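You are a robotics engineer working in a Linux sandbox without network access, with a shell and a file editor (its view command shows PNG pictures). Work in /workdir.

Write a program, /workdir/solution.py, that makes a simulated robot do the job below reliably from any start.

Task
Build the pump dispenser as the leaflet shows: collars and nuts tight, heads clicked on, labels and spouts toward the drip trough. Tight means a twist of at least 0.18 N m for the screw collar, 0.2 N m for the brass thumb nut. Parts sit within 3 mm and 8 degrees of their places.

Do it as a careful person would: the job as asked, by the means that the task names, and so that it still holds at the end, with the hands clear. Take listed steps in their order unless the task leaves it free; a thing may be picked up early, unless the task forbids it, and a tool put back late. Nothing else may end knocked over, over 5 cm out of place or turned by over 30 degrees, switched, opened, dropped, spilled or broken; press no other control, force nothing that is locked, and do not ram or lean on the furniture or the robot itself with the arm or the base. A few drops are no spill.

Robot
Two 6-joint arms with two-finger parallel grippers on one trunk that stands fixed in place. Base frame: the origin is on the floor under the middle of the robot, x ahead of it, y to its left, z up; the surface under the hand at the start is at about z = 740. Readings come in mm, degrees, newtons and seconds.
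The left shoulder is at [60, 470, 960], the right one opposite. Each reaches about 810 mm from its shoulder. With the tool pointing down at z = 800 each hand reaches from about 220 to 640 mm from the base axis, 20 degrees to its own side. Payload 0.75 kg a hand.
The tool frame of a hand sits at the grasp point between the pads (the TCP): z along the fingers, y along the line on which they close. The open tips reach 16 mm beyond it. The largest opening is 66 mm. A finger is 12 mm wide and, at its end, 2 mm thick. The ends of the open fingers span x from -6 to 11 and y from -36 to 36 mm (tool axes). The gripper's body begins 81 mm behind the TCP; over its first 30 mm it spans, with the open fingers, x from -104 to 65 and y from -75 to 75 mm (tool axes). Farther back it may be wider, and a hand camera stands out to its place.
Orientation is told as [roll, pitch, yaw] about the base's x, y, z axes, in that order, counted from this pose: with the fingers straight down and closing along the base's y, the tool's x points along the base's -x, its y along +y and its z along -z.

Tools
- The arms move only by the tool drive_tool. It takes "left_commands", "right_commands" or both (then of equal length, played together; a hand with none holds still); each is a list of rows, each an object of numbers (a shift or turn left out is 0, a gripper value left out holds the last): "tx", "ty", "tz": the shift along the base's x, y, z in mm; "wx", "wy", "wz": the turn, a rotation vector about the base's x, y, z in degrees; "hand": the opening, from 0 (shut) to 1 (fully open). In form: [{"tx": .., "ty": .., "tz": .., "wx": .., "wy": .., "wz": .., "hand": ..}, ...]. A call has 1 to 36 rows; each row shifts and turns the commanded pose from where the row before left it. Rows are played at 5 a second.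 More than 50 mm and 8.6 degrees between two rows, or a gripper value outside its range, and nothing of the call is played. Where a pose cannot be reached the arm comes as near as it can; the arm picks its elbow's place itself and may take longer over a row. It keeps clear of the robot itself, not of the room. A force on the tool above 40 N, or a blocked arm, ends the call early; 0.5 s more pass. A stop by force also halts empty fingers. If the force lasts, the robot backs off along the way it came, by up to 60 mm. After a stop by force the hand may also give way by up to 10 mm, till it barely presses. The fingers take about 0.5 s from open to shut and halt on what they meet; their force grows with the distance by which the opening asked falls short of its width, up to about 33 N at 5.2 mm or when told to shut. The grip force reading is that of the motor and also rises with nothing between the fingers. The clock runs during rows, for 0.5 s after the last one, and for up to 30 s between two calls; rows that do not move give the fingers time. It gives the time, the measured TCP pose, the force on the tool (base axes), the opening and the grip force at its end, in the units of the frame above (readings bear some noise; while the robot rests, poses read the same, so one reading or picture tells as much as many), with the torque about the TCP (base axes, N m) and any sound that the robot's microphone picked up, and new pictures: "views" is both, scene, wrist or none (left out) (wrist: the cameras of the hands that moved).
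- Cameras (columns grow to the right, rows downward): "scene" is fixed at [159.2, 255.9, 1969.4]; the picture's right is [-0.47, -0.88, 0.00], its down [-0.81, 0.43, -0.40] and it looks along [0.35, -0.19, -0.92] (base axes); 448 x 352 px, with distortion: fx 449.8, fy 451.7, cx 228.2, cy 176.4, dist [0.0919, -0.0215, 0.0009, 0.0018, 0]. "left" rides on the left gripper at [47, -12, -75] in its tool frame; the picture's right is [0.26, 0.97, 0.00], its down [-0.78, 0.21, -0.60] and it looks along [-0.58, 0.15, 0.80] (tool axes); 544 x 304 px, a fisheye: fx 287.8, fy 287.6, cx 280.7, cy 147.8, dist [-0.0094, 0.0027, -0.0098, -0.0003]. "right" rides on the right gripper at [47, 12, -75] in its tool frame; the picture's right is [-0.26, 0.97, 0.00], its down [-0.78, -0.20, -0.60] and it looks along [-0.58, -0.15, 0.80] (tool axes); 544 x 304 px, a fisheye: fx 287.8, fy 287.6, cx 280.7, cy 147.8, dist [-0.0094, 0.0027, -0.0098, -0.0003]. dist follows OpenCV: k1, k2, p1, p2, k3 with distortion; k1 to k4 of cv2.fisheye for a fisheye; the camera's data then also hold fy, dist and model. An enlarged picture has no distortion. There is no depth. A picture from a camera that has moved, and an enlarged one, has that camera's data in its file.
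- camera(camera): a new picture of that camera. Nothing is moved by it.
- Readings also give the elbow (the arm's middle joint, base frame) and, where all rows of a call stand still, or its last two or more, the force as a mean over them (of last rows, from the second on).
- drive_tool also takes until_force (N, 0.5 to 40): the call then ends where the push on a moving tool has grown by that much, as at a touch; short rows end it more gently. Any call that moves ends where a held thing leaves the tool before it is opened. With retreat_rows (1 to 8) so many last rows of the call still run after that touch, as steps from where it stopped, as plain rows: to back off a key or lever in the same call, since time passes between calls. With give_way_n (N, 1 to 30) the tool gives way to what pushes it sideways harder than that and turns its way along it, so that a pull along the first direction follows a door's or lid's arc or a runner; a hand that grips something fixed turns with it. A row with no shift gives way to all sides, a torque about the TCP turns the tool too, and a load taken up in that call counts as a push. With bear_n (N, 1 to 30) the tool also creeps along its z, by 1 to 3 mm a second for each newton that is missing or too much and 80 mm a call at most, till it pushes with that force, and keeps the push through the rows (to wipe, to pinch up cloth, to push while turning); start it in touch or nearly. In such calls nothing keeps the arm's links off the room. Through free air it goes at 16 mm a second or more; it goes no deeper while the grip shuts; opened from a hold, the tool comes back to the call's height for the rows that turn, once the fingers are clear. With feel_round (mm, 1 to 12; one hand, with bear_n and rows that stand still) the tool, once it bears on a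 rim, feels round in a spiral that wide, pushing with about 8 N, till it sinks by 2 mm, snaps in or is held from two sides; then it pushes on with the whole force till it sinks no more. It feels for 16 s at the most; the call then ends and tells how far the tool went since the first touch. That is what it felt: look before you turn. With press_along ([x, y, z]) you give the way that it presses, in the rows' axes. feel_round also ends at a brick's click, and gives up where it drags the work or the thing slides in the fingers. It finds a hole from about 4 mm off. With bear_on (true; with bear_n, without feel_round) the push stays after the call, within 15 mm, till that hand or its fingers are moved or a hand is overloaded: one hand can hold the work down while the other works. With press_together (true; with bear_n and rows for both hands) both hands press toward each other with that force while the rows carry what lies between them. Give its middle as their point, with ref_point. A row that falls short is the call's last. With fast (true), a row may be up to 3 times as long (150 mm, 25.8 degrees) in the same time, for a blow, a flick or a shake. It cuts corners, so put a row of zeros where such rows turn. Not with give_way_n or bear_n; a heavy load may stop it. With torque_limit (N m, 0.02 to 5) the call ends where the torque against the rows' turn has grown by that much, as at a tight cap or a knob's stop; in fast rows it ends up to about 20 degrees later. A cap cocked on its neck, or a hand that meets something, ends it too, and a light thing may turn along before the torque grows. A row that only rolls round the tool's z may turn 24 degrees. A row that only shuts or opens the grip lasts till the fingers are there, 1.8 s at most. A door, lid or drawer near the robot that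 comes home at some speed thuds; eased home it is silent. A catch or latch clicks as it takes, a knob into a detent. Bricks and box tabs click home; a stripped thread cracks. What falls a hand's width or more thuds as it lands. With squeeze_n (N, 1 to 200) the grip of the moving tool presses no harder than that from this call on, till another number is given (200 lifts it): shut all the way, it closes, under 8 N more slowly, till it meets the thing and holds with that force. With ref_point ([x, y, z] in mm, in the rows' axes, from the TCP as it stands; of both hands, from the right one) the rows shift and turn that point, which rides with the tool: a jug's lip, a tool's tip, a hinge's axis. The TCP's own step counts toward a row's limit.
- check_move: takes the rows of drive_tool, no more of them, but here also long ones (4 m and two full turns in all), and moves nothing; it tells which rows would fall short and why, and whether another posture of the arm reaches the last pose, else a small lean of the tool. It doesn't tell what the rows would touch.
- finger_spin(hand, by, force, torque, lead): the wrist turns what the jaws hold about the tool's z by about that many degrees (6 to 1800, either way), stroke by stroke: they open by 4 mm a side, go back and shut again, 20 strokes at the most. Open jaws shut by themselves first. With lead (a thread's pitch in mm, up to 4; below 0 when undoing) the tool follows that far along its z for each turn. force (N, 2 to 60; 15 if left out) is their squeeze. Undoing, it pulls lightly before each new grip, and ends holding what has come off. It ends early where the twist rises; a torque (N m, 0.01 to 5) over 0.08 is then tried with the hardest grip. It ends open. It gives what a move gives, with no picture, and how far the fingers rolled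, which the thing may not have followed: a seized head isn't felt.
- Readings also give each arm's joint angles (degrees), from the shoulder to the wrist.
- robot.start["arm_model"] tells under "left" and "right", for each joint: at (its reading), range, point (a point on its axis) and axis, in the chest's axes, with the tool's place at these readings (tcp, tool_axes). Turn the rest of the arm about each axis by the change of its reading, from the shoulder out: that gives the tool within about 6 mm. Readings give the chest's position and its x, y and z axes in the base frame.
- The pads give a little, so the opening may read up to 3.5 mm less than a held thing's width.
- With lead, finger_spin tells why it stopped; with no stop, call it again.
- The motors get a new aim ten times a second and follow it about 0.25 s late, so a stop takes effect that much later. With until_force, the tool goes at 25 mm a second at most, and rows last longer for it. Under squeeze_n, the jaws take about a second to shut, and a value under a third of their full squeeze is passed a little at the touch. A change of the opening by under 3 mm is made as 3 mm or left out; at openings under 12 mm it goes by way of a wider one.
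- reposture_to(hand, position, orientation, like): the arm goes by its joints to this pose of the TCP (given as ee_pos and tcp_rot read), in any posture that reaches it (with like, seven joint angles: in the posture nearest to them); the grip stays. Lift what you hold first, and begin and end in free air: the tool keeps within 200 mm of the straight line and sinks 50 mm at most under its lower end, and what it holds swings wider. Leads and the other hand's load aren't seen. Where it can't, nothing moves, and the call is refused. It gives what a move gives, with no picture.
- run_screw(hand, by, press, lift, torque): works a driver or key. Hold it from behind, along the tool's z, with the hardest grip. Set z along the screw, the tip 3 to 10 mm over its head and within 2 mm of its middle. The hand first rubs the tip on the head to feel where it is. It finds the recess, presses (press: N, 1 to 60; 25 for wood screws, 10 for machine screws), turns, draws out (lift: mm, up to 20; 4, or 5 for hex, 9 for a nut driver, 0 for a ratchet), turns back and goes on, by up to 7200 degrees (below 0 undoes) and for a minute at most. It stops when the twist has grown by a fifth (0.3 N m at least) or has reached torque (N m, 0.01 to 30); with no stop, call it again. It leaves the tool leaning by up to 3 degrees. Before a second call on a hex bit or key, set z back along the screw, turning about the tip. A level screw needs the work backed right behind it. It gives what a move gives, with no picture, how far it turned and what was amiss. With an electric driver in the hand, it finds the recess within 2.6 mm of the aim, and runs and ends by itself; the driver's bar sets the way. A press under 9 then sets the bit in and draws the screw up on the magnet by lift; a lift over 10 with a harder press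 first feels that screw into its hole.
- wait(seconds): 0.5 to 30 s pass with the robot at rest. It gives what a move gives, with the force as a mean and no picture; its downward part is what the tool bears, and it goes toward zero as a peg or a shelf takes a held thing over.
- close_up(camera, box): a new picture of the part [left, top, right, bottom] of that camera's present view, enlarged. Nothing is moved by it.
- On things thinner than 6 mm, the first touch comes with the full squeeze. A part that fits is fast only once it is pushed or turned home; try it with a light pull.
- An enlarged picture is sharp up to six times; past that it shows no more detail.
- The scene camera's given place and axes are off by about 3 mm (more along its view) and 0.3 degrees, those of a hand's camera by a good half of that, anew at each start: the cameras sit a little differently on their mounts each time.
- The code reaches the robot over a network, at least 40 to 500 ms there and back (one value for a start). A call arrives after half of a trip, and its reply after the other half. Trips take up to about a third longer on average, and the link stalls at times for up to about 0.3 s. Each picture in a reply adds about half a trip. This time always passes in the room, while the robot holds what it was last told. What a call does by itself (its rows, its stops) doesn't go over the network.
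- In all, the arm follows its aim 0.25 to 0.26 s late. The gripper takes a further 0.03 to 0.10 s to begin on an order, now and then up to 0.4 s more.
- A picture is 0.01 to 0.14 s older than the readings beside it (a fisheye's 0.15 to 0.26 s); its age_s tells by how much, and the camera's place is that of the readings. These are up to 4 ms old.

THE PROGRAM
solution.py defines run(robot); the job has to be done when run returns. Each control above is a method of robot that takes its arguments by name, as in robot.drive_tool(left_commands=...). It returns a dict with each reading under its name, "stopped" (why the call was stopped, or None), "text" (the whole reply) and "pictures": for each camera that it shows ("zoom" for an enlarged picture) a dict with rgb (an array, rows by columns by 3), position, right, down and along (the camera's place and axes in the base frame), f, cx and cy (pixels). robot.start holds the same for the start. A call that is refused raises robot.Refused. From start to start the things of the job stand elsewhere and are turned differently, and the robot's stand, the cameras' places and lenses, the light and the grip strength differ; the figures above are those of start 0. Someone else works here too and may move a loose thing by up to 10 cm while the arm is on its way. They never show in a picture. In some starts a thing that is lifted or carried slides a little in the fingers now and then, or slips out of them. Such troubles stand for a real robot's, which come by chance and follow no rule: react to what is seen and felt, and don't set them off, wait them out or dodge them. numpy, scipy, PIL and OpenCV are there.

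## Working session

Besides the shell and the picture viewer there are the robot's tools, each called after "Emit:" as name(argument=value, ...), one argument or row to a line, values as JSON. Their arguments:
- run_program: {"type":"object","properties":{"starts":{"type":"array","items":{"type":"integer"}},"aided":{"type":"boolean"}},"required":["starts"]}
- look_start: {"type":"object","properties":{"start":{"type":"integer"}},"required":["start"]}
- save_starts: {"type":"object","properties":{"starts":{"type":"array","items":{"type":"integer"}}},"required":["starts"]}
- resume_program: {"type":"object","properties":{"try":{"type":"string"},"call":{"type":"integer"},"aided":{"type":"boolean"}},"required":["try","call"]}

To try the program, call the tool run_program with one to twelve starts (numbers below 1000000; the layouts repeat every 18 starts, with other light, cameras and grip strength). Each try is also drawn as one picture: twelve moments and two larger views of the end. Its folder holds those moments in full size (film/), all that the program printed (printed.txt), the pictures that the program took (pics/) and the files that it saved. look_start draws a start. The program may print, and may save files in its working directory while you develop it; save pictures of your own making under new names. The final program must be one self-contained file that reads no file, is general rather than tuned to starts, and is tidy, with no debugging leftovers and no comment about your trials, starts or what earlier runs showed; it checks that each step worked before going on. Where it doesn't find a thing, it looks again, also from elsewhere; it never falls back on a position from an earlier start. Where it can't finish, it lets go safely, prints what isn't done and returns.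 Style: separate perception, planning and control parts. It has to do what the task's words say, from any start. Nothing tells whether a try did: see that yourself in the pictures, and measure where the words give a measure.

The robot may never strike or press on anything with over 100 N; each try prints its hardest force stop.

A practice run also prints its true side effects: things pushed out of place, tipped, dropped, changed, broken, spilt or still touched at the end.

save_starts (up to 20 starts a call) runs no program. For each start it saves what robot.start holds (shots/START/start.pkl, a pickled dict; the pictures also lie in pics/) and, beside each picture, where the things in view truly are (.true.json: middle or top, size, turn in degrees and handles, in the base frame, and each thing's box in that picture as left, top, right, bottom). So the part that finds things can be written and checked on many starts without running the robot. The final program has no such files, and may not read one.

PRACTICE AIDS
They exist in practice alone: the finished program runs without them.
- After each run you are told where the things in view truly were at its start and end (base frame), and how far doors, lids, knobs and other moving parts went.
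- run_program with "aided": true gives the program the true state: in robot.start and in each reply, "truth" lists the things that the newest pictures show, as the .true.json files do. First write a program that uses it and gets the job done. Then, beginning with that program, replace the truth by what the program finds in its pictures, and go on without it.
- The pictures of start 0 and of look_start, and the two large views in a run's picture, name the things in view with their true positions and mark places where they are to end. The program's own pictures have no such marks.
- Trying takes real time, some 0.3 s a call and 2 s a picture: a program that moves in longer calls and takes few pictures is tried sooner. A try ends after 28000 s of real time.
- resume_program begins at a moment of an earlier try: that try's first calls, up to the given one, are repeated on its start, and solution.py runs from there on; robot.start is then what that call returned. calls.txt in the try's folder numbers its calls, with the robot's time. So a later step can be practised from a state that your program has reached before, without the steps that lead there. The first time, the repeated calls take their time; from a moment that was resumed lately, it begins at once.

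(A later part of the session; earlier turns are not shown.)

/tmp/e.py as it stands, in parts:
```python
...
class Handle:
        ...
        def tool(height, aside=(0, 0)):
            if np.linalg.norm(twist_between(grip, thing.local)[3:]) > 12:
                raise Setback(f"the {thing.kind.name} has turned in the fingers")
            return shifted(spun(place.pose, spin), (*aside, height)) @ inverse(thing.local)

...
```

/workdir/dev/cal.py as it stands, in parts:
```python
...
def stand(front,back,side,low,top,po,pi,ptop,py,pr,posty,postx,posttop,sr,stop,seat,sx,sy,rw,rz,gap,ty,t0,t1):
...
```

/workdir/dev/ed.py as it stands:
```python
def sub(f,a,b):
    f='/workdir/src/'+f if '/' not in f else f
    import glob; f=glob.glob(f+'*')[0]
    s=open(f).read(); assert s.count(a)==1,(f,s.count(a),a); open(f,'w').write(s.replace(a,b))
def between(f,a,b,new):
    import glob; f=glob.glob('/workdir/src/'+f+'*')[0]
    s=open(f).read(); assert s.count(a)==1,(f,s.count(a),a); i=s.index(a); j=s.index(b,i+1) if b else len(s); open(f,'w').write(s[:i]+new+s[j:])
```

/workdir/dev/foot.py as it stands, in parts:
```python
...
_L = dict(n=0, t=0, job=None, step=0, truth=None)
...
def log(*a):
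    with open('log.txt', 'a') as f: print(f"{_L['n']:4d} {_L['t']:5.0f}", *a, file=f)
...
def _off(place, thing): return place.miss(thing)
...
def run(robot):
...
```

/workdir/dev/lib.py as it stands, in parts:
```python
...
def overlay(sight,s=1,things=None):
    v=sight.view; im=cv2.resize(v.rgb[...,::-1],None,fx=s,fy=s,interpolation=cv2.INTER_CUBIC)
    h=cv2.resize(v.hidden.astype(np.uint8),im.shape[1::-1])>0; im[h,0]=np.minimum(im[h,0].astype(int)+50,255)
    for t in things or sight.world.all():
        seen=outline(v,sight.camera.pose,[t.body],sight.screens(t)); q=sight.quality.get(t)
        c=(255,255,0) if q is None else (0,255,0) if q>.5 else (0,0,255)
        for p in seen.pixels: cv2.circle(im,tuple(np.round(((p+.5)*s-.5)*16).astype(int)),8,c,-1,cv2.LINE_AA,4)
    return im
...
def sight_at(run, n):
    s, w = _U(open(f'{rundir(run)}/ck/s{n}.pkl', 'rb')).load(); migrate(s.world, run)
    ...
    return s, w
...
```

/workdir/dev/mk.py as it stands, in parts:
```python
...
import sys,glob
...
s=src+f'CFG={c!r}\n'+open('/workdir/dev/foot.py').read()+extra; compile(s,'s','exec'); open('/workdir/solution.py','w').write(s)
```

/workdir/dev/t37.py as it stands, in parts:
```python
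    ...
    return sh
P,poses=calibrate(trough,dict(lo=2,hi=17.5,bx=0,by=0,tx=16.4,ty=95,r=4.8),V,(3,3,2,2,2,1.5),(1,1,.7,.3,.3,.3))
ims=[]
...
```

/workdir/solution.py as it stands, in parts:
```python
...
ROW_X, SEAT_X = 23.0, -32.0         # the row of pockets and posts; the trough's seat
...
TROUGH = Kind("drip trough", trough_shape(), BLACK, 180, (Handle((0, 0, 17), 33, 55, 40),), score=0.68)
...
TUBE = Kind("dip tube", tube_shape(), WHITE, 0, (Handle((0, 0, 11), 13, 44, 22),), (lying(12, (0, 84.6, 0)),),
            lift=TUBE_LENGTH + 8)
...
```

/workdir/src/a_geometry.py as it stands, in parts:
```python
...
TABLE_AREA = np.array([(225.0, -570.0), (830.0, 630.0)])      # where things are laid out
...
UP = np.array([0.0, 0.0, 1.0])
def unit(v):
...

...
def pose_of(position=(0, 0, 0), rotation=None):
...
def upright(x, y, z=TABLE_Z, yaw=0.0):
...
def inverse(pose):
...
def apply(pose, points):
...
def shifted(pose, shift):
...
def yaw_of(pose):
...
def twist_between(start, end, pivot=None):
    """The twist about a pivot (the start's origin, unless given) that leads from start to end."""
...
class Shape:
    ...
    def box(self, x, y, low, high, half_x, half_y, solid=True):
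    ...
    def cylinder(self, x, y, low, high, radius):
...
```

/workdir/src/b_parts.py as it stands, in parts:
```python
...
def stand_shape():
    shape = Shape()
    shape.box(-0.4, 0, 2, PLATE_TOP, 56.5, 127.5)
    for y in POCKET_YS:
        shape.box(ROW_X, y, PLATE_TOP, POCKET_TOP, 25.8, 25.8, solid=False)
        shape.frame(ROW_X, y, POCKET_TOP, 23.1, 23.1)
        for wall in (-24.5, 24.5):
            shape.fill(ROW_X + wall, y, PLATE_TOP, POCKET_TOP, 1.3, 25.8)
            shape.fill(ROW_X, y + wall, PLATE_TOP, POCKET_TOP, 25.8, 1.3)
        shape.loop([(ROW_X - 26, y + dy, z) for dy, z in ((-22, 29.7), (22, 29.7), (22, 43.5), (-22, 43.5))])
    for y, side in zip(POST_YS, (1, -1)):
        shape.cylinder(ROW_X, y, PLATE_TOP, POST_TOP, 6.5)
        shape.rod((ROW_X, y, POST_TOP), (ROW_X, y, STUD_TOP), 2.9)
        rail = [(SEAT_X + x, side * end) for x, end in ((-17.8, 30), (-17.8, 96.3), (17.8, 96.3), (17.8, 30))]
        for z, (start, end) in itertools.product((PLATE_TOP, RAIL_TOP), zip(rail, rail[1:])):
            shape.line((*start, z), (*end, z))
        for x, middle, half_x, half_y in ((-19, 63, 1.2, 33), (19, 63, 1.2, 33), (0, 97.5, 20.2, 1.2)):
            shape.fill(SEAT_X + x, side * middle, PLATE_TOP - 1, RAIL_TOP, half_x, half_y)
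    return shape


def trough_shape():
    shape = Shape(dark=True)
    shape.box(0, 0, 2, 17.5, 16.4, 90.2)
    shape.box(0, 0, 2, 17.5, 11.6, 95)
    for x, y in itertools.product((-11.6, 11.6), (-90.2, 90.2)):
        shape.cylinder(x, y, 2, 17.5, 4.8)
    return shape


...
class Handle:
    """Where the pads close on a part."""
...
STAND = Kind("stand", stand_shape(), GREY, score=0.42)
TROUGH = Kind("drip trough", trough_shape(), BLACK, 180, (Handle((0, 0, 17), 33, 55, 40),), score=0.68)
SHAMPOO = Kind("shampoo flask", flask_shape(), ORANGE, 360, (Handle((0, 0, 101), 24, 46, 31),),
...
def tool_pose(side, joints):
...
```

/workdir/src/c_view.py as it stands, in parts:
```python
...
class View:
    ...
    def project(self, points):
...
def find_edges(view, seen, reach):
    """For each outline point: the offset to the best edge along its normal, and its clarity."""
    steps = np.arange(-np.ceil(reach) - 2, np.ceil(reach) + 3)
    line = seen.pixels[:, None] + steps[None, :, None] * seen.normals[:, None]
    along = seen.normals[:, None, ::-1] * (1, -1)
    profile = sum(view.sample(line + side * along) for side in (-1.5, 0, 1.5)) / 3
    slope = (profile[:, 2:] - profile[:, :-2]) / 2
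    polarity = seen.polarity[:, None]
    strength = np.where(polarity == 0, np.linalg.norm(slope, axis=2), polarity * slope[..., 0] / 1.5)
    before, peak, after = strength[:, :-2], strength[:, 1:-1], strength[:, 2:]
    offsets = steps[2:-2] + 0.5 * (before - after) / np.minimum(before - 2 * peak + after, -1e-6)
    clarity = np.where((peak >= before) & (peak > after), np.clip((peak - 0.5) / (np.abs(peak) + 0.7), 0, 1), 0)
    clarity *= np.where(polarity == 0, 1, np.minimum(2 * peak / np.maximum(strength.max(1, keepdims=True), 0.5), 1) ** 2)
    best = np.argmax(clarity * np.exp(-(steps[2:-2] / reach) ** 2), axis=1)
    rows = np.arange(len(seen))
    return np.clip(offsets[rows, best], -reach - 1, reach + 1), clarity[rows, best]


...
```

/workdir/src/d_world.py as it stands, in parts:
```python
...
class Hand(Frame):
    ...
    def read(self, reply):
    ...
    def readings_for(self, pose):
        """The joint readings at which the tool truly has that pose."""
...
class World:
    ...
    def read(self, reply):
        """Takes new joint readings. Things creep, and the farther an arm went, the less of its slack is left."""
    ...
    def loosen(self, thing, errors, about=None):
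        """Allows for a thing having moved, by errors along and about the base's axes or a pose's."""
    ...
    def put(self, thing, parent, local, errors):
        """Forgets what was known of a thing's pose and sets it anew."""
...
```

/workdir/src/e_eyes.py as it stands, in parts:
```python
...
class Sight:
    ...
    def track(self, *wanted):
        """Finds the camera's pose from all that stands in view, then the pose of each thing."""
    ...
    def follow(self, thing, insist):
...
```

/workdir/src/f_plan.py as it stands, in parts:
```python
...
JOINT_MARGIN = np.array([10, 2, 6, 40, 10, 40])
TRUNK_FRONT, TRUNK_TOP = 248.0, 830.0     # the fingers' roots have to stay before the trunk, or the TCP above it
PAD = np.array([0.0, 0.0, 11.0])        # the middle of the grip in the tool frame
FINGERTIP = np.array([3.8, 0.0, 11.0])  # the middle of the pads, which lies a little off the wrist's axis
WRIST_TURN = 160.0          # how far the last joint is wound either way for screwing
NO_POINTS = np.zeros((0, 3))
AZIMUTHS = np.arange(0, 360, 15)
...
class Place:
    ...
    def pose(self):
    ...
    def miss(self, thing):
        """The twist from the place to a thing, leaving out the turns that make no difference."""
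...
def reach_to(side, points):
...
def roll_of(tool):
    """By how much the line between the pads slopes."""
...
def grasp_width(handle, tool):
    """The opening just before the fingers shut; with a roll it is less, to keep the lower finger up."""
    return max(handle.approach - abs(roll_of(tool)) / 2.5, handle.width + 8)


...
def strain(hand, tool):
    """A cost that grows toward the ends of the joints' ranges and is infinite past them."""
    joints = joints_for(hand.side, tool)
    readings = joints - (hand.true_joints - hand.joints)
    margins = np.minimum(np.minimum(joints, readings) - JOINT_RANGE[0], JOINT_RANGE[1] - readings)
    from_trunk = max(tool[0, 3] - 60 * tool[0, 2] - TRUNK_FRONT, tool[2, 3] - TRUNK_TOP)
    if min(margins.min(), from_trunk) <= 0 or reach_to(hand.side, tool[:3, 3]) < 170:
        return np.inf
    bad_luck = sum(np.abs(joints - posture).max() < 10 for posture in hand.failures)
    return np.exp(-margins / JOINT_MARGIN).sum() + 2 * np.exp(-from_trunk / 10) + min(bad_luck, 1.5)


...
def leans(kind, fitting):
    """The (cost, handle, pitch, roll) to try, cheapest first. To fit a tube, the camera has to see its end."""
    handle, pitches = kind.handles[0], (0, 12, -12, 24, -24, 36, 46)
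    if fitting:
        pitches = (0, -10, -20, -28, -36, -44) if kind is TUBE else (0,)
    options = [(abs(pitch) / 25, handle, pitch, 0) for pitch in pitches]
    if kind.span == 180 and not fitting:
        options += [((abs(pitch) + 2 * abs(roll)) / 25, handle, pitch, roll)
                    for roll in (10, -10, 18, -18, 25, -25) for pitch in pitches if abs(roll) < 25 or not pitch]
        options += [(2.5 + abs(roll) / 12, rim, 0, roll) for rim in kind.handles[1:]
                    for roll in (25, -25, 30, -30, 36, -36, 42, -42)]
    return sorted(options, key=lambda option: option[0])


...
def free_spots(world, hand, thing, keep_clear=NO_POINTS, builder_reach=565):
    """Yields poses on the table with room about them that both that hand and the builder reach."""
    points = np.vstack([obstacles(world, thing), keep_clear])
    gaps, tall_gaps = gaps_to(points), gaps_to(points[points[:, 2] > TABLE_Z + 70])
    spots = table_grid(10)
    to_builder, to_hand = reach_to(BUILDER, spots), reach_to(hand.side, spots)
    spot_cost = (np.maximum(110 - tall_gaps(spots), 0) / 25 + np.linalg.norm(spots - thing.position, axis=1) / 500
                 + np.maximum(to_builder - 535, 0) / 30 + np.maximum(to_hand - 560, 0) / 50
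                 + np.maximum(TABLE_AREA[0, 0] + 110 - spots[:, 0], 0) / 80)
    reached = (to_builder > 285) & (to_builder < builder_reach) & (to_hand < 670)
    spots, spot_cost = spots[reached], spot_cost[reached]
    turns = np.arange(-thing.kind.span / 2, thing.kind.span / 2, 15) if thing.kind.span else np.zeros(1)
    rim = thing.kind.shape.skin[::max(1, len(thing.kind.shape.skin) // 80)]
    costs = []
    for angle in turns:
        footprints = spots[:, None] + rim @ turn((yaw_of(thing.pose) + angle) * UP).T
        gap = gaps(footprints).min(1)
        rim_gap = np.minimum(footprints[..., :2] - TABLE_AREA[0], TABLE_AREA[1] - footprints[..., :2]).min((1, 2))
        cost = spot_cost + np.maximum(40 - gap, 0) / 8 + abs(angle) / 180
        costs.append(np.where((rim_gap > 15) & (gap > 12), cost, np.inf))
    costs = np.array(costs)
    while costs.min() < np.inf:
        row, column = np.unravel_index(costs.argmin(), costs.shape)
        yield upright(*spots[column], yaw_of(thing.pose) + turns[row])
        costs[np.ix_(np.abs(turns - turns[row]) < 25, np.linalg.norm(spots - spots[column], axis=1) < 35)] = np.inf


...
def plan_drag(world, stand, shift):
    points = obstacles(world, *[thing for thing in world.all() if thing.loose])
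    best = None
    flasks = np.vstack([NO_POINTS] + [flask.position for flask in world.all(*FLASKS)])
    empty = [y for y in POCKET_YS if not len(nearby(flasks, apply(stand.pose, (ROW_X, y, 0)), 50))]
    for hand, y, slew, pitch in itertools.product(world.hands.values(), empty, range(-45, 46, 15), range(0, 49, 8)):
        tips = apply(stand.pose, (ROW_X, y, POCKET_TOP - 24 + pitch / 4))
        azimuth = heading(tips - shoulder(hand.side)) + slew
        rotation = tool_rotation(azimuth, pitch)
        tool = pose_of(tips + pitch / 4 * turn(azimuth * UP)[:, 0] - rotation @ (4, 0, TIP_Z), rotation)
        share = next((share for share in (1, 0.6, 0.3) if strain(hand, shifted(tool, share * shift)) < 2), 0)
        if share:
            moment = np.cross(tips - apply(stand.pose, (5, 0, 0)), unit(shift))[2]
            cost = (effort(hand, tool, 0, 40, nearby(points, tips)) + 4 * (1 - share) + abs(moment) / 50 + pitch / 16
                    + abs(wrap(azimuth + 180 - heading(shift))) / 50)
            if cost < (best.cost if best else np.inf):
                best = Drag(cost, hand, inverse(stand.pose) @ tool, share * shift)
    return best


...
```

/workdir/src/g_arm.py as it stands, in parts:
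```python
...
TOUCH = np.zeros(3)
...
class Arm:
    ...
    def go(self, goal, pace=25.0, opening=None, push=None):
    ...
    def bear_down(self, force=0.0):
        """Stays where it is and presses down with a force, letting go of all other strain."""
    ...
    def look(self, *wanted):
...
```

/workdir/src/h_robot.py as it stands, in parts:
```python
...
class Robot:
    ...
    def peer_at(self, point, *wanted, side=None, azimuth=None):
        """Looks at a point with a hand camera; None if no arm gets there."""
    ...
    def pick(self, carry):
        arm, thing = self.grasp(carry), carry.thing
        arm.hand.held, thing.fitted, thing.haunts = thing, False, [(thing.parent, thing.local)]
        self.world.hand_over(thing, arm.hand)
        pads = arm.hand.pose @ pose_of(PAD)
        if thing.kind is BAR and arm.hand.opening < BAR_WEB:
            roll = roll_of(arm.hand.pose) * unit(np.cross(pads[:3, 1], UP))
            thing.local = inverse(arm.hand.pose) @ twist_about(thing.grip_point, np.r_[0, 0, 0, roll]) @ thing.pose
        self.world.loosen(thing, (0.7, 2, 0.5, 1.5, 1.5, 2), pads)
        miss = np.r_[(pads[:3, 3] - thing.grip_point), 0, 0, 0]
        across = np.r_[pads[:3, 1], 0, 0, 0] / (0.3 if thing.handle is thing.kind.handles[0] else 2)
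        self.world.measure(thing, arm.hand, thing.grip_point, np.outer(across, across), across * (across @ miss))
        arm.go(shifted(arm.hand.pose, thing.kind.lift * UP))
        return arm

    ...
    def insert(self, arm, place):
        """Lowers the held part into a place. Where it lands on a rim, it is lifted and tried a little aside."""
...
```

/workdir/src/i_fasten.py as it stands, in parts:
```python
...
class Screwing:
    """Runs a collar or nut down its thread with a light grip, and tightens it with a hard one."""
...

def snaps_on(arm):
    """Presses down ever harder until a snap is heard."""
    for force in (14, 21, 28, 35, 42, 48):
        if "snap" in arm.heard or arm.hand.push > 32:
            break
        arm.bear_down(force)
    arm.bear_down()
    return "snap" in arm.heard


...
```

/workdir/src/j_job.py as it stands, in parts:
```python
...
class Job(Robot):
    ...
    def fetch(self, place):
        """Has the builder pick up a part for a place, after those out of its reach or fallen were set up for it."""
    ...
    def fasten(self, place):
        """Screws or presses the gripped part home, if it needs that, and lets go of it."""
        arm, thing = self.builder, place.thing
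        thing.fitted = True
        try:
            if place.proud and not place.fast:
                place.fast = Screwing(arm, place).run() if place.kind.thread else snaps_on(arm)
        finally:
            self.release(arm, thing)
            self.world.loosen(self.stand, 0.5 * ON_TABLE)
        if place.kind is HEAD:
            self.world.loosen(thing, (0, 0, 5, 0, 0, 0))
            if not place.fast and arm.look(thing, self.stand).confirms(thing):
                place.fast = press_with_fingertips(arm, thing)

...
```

```bash
cd /workdir && sed -i 's/V,(3,3,2,2,2,1.5),/V,(8,7,6,5,4,3,2,2),/' dev/t37.py && python dev/t37.py
```

```text
0.53 0.646 0.699 0.718 0.732 0.743 0.755 0.761 
lo=2.8(0.6), hi=16.9(0.5), bx=0.0(1.8), by=0.0(1.8), tx=16.4(0.1), ty=94.4(0.3), r=6.4(0.1)
[-0.43 -0.25  3.42 -1.48 -0.84 -0.03]
[ 0.37 -0.05  2.93 -0.2  -0.82  0.01]
[ -0.85  -8.76 -11.65  -0.5   -0.08  -0.07]
[ 0.27 -0.61  1.33 -0.08 -0.16  0.04]
[ 0.39 -5.09  4.06 -0.92  0.27  0.24]
[ 1.2  -2.39  0.77 -1.92 -1.02  1.06]
```

```bash
cd /workdir && python - <<'E'
import sys; sys.path.insert(0,'dev')
from ed import *
sub('c','''    clarity *= np.where(polarity == 0, 1, np.minimum(2 * peak / np.maximum(strength.max(1, keepdims=True), 0.5), 1) ** 2)
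''','')
between('b','''    shape.box(0, 0, 2, 17.5, 16.4, 90.2)''','''    return shape''','''    shape.box(0, 0, 2.7, 17.3, 16.4, 89)
    shape.box(0, 0, 2.7, 17.3, 10.4, 95)
    for x, y in itertools.product((-10.4, 10.4), (-89, 89)):
        shape.cylinder(x, y, 2.7, 17.3, 6)
''')
sub('b','Handle((0, 0, 17), 33, 55, 40)','Handle((0, 0, 17.5), 33, 55, 39)')
sub('f','''handle.approach - abs(roll_of(tool)) / 2.5, handle.width + 8)''','''handle.approach - abs(roll_of(tool)) / 2.5, handle.width + 7)''')
sub('f','''    options = [(abs(pitch) / 25, handle, pitch, 0) for pitch in pitches]
''','''    options = [(abs(pitch) / 25, handle, pitch, 0) for pitch in pitches]
    if kind is not TUBE:
        options.append((2, replace(handle, approach=handle.width + 7), 0, 0))
''')
sub('h','(0.3 if thing.handle is thing.kind.handles[0] else 2)','(2 if thing.handle in thing.kind.handles[1:] else 0.3)')
# trunk
sub('f','''TRUNK_FRONT, TRUNK_TOP = 248.0, 830.0     # the fingers' roots have to stay before the trunk, or the TCP above it
''','''TRUNK_FRONT, TRUNK_TOP = 178.0, 830.0     # the gripper has to stay before the trunk, or the TCP above it
GRIPPER = np.array([(0, 0, 0), *itertools.product((-38, 53), (-75, 75), (-90,))], float)
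''')
sub('f','''    from_trunk = max(tool[0, 3] - 60 * tool[0, 2] - TRUNK_FRONT, tool[2, 3] - TRUNK_TOP)
    if min(margins.min(), from_trunk) <= 0 or reach_to(hand.side, tool[:3, 3]) < 170:
        return np.inf
''','''    if margins.min() <= 0 or reach_to(hand.side, tool[:3, 3]) < 170:
        return np.inf
    as_read = tool_pose(hand.side, readings) if tool[0, 3] < TRUNK_FRONT + 140 else tool
    from_trunk = max(apply(as_read, GRIPPER)[:, 0].min() - TRUNK_FRONT, as_read[2, 3] - TRUNK_TOP)
    if from_trunk <= 0:
        return np.inf
''')
sub('f','''np.maximum(TABLE_AREA[0, 0] + 110 - spots[:, 0], 0) / 80)''','''np.maximum(TABLE_AREA[0, 0] + 100 - spots[:, 0], 0) / 12)''')
sub('f','''        share = next((share for share in (1, 0.6, 0.3) if strain(hand, shifted(tool, share * shift)) < 2), 0)
        if share:
            moment = np.cross(tips - apply(stand.pose, (5, 0, 0)), unit(shift))[2]
''','''        shares = np.multiply((1, 0.6, 0.3), min(OFF_CENTRE_PULL / np.linalg.norm(shift), 1) if y else 1)
        share = next((share for share in shares if strain(hand, shifted(tool, share * shift)) < 2), 0)
        if share:
            moment = np.cross(tips - apply(stand.pose, (5, 0, 0)), unit(shift))[2]
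''')
sub('f','''NO_POINTS = ''','''OFF_CENTRE_PULL = 40.0      # a longer pull in an outer pocket would swing the stand round
NO_POINTS = ''')
sub('i','''def snaps_on(arm):''','''def rub_in(arm, place):
    """Slides a part to and fro under light pressure, so that an edge that lies on a rail drops off it."""
    middle = shifted(arm.hand.pose, -place.miss(place.thing)[:3])
    strokes = [(-7, 0), (7, 0), (0, 0), (0, -8), (0, 8), (0, 0)] @ place.pose[:3, :2].T
    arm.follow([arm.hand.readings_for(shifted(middle, stroke)) for stroke in strokes], 3, push=-3 * UP)
    arm.bear_down()
    arm.world.put(place.thing, place.host, place.thing.local, (2, 2, 3, 1.5, 4, 1))


def snaps_on(arm):''')
sub('j','''                place.fast = Screwing(arm, place).run() if place.kind.thread else snaps_on(arm)
''','''                place.fast = Screwing(arm, place).run() if place.kind.thread else snaps_on(arm)
            if place.kind is TROUGH:
                rub_in(arm, place)
''')
E
cat > dev/x7.py <<'E'
_rub = rub_in
def _T():
    T = {t['name']: t for t in _L['truth']}; a, b = T['drip trough'], T['dispenser stand']
    return apply(inverse(upright(*b['centre'][:2], yaw=b['yaw'] + 90)), a['centre'])[:2] - (SEAT_X, 0), a['foot_top_z'], a['tilt'], b['centre'][:2]
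def _ins(s, arm, p):
    global next_aim, rub_in
    for off, rub in (((0, 0), 0), ((-2.5, 0), 1), ((0, 3), 1), ((0, -3), 1), ((-2.5, 3), 1), ((2.5, -3), 1), ((0, -3), 0), ((0, 3), 0), ((-2.5, 0), 0), ((0, 0), 1)):
        next_aim = lambda m: np.array(off); rub_in = _rub if rub else lambda *a: 0
        p.rims = (9,); t = arm.hand.held
        s.insert(arm, p); p.rims = (5,); arm.go(shifted(arm.hand.pose, (-2 - _off(p, t)[2]) * UP), 6, push=TOUCH); log('RES in ', off, rub, _off(p, t), *_T())
        s.fasten(p); arm.look(t, s.stand); log('RES out', _off(p, t), *_T())
        s.world.loosen(t, (2, 2, 3, 3, 3, 4)); s.peer_at(t.grip_point, t, s.stand, azimuth=yaw_of(s.stand.pose)); log('RES side', _off(p, t))
        s.fetch(p)
Job._ins = _ins
E
python dev/mk.py resume=023_start87:115 until=2 strict=1 extra=dev/x7.py
```

```text
(no output)
```

Emit:
resume_program(
  try="023_start87",
  call=115,
  aided=true,
)

```text
start 87: the program ran to its end; ended at 250 s after 30 calls; force stops 0; side effects: none; picture: runs/027_start87/film.png
truly, at the start (base frame, mm): dispenser stand middle [580.0, 83.0, 812.0], turned -90.0 degrees; drip trough middle [462.0, 54.0, 749.0], turned -106.0 degrees; shampoo flask middle [381.0, 250.0, 793.0], turned -71.0 degrees; dip tube middle [558.0, 380.0, 821.0], turned -98.0 degrees; conditioner flask middle [431.0, 319.0, 793.0], turned -101.0 degrees; dip tube middle [550.0, 320.0, 821.0], turned -98.0 degrees; body wash flask middle [400.0, 429.0, 793.0], turned -85.0 degrees; dip tube middle [541.0, 261.0, 821.0], turned -98.0 degrees; locking bar middle [714.0, -240.0, 762.0], turned -67.0 degrees; screw collar middle [330.0, -43.0, 748.0], turned -84.0 degrees; pump head middle [526.0, -157.0, 751.0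], turned -81.0 degrees; screw collar middle [362.0, -136.0, 748.0], turned -110.0 degrees; pump head middle [435.0, -146.0, 751.0], turned -63.0 degrees; screw collar middle [434.0, -264.0, 748.0], turned -119.0 degrees; pump head middle [572.0, -216.0, 751.0], turned -77.0 degrees; brass thumb nut middle [580.0, -323.0, 747.0], turned -115.0 degrees
truly, at the end (base frame, mm): dispenser stand middle [385.0, 158.0, 812.0], turned -98.0 degrees; drip trough middle [353.0, 162.0, 759.0], turned -98.0 degrees; shampoo flask middle [529.0, 499.0, 793.0], turned -69.0 degrees; dip tube middle [558.0, 380.0, 821.0], turned -98.0 degrees; conditioner flask middle [369.0, 558.0, 793.0], turned -102.0 degrees; dip tube middle [550.0, 320.0, 821.0], turned -98.0 degrees; body wash flask middle [400.0, 429.0, 793.0], turned -85.0 degrees; dip tube middle [541.0, 261.0, 821.0], turned -98.0 degrees; locking bar middle [714.0, -240.0, 762.0], turned -67.0 degrees; screw collar middle [265.0, -31.0, 748.0], turned -118.0 degrees; pump head middle [526.0, -157.0, 751.0], turned -81.0 degrees; screw collar middle [362.0, -136.0, 748.0], turned -110.0 degrees; pump head middle [435.0, -146.0, 751.0], turned -63.0 degrees; screw collar middle [434.0, -264.0, 748.0], turned -119.0 degrees; pump head middle [572.0, -216.0, 751.0], turned -77.0 degrees; brass thumb nut middle [580.0, -323.0, 747.0], turned -115.0 degrees
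FAILED Setback('the fingers missed the drip trough')
```

```bash
cd /workdir && grep 'RES\|SETB\|opening 0\|PICK' runs/027*/log.txt | sed 's/  */ /g' | cut -c1-150; tail -5 runs/027*/log.txt | cut -c1-200
```

```text
 121 214 RES in (0, 0) 0 [-0.3 0.1 5. -0. 0.1 0.1] [ 0.8 -1.2] [750.0, 775.0] 2 [386.0, 158.0]
 124 218 RES out [0.1 0.3 0.8 0.1 0.6 0.1] [ 1.8 -1.1] [750.0, 768.0] 0 [386.0, 158.0]
 127 223 RES side [-1.3 -0.3 -1.1 1. 7.7 0.2]
 127 223 PICK left troug [350. 164. 749.] cost 12.5 tilt 0
 143 247 opening 0 46.2 30.6
 145 250 SETBACK the fingers missed the drip trough
 144   248   opening 55 55.2 0.2
 145   250   move l 30 err [-4.5 -1.3 -1.6  0.3  0.1 -0.1]  
 145   250 SETBACK the fingers missed the drip trough
 145   250 GAVE UP
 145   250 END left [-0.6 -0.1  0.3  0.2  1.2  0.   0.   0.4 -1.  -0.3  1.1  0. ] right [ 0.5 -0.1 -0.   0.1 -1.  -1.4  0.  -0.2 -0.1  0.  -0.2  0. ]
```

```bash
cd /workdir && dev/lg 027 116 143 110 | sed 's/  */ /g'; dev/ov 027 3 520 119 124 127 130 138 142
```

```text
 116 207 move l 120 err [-0.1 -0.3 -0.2 0. 0.2 -0.3] 
 117 207 look 0.5s troug 0.91 d0.5/0.3 stand 0.81 d1.8/0.3 | col92
 118 210 move l 32 touch err [-0.1 0.3 0.5 -0.1 -0.1 0.2] [1.4, -0.3, 2.2] tw -0.13
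 119 210 look 0.1s troug 0.92 d0.1/0.1 stand 0.81 d0.2/0.3 | 
 119 210 miss [-0.1 0.2 13.3 -0.2 -0.3 0.2] T 763 y-98 t0
 120 212 move l 8 touch err [-1.1 0.4 4.1 -0. 0.2 0.1] [-6.3, 4.9, 8.6] tw 0.07
 120 212 miss [-1.3 0.3 5.1 -0. 0.2 0.1] T 755 y-98 t0
 121 214 move l 2 touch err [ 0.4 -0.7 5. -0.1 -0. 0.1] [-3.3, 3.4, 12.2] tw 0.10
 121 214 RES in (0, 0) 0 [-0.3 0.1 5. -0. 0.1 0.1] [ 0.8 -1.2] [750.0, 775.0] 2 [386.0, 158.0]
 121 214 FINISH troug ck [-0.3 0.1 5. ]
 122 216 opening 39 39.0 0.0
 123 218 move l 19 err [-0.5 1.1 -1.1 -0.1 -0. 0. ] 
 124 218 look 0.5s troug 0.91 d4.0/0.8 stand 0.83 d0.2/0.2 | 
 124 218 RES out [0.1 0.3 0.8 0.1 0.6 0.1] [ 1.8 -1.1] [750.0, 768.0] 0 [386.0, 158.0]
 125 222 move l 177 err [ 0.8 -0.3 2.9 -0.2 0. 0.2] 
 126 223 move l 4 err [-0.4 -1.1 -1.1 0.3 0.1 -0.2] 
 127 223 look 1.0s troug 0.88 d3.0/6.9 stand 0.75 d1.9/0.3 | rac81 bod88 con80 lea97 tub71 tub62 col90
 127 223 RES side [-1.3 -0.3 -1.1 1. 7.7 0.2]
 127 223 PICK left troug [350. 164. 749.] cost 12.5 tilt 0
 128 227 move l 114 err [-0.4 0.7 -1.2 -0. 0.2 0. ] 
 129 229 move l 120 err [-0.7 0.2 -0.8 0. 0.2 0. ] 
 130 229 look 0.7s troug 0.85 d1.6/0.4 | sta82 col84
 131 232 move l 16 err [ 2.7 0.5 2.6 -0.2 -0.4 0.1] 
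 132 232 look 0.1s troug 0.85 d0.2/0.5 | sta82 col85
 133 234 move l 3 err [ 2.5 0.3 -0.1 -0.1 -0.6 -0.1] 
 134 234 look 0.1s troug 0.85 d0.1/0.5 | sta82 col85
 135 236 move l 0 err [ 2.6 0.3 -0. -0.1 -0.3 0.1] 
 136 236 look 0.1s troug 0.86 d0.2/0.4 | sta82 col86
 137 237 move l 0 err [ 2.5 0.3 -0.3 -0.1 -0.3 0.2] 
 138 237 look 0.1s troug 0.87 d0.1/0.4 | sta82 col86
 139 239 move l 8 err [ 4.7 0.2 2.8 -0.4 -0.7 0.1] 
 140 239 look 0.1s troug 0.87 d0.2/0.4 | sta80 col84
 141 241 move l 2 err [ 4.5 0. 1. -0.4 -0.6 0.3] 
 142 241 look 0.1s troug 0.87 d0.2/0.4 | sta78 col83
 143 247 opening 0 46.2 30.6
```

View /workdir/view/a.png

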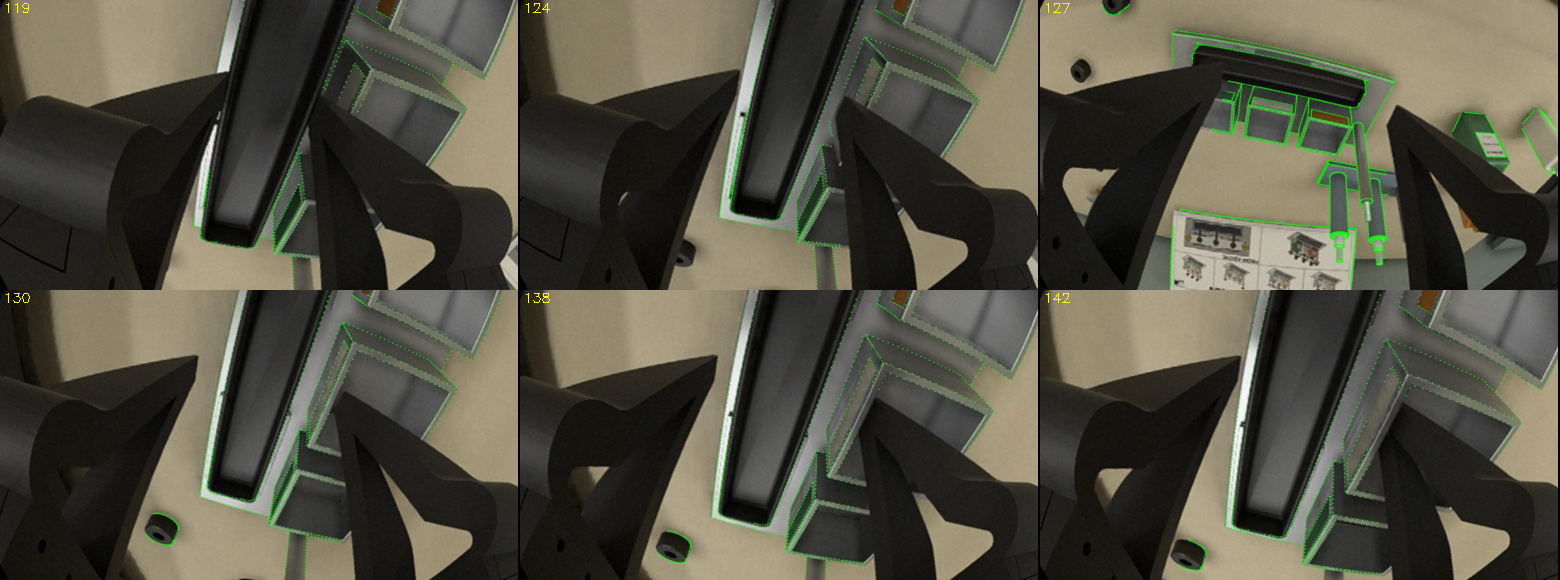

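```bash
cd /workdir && cat > dev/t39.py <<'E'
exec(open('/workdir/dev/lib.py').read())
ims=[]
for run,n in (('027',127),('023_start87',130)):
    s,w=sight_at(run,n); s.track(*w); c=(s.project(w[0].position)*6).astype(int); sl=np.s_[c[1]-170:c[1]+260,c[0]-100:c[0]+680]; a=overlay(s,6,w[:1])[sl]; print(twist_between(pose_of((SEAT_X,0,10)),w[0].local))
    w[0].local=pose_of((SEAT_X,0,10)); b=overlay(s,6,w)[sl]; ims.append(np.hstack([a,b]))
cv2.imwrite('view/a.png',(255*(np.vstack(ims)/255.)**.8).astype(np.uint8))
E
python dev/t39.py
```

```text
[-1.25 -0.53 -1.07 -0.14  7.75  0.19]
[-2.29 -0.29  1.34 -0.    4.96  0.1 ]
```

View /workdir/view/a.png

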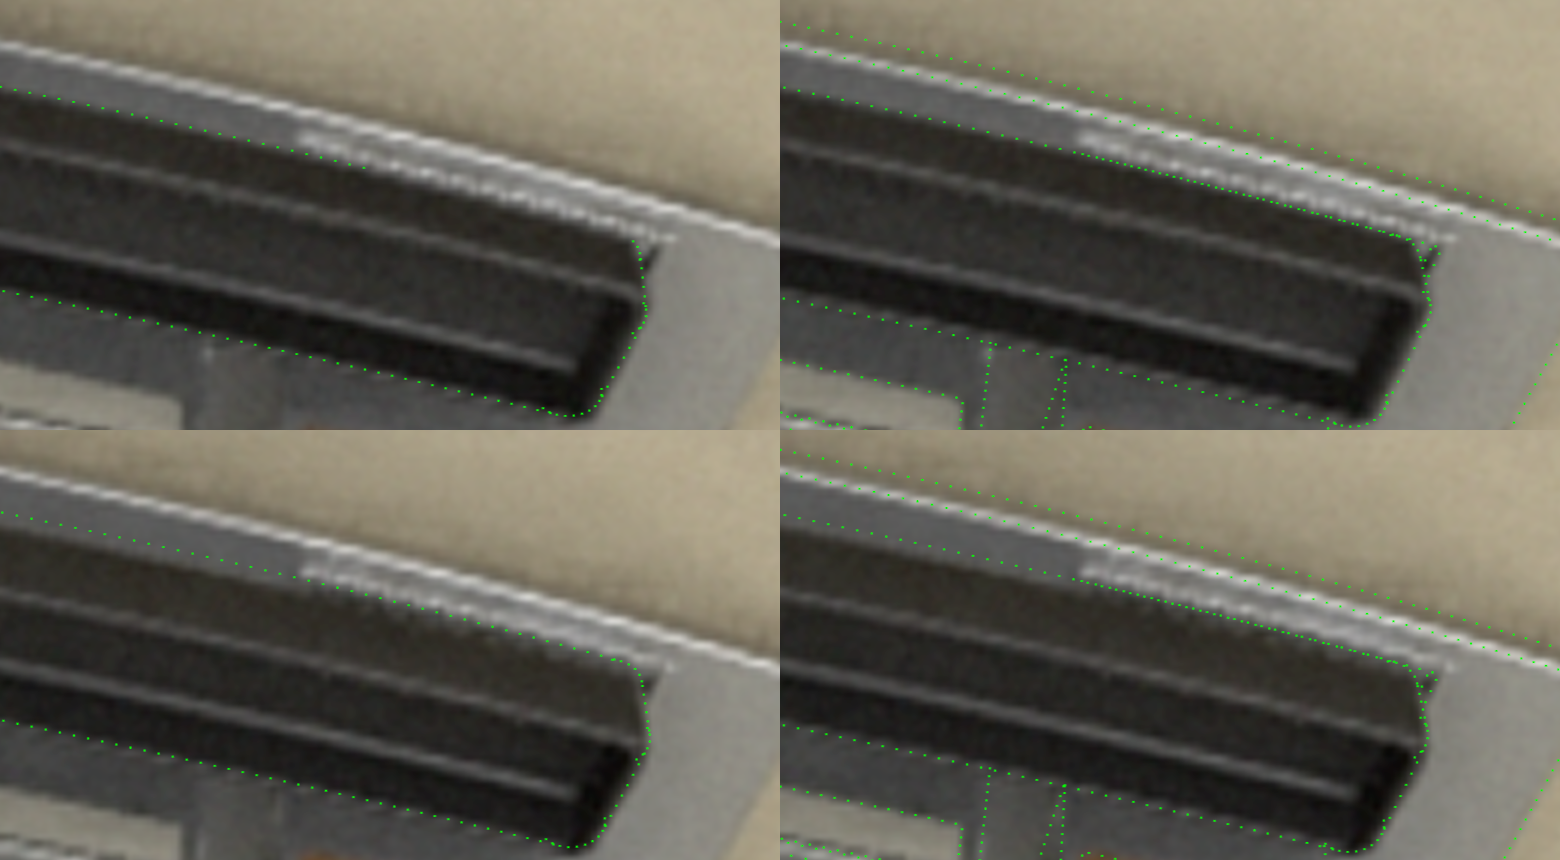

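```bash
cd /workdir && wc -l src/*
```

```text
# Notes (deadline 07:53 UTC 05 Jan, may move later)
Leaflet: 1 stand, 2 trough into seat in front of pockets, 3 flasks (orange left(+y), white mid, green right; labels to trough), 4 tubes, 5 collars, 6 bar, 7 two nuts, 8 heads (spouts to trough).
truth lists omit the second nut. dev/tab.py prints layouts. dev/montage.py out cols scale files.
Arm: upper 306, forearm 300, wrist->TCP 200. Stand is beyond straight-down reach of both arms.
   271 src/a_geometry.py
   288 src/b_parts.py
   261 src/c_view.py
   207 src/d_world.py
   233 src/e_eyes.py
   464 src/f_plan.py
   189 src/g_arm.py
   244 src/h_robot.py
   116 src/i_fasten.py
   191 src/j_job.py
  2464 total
```

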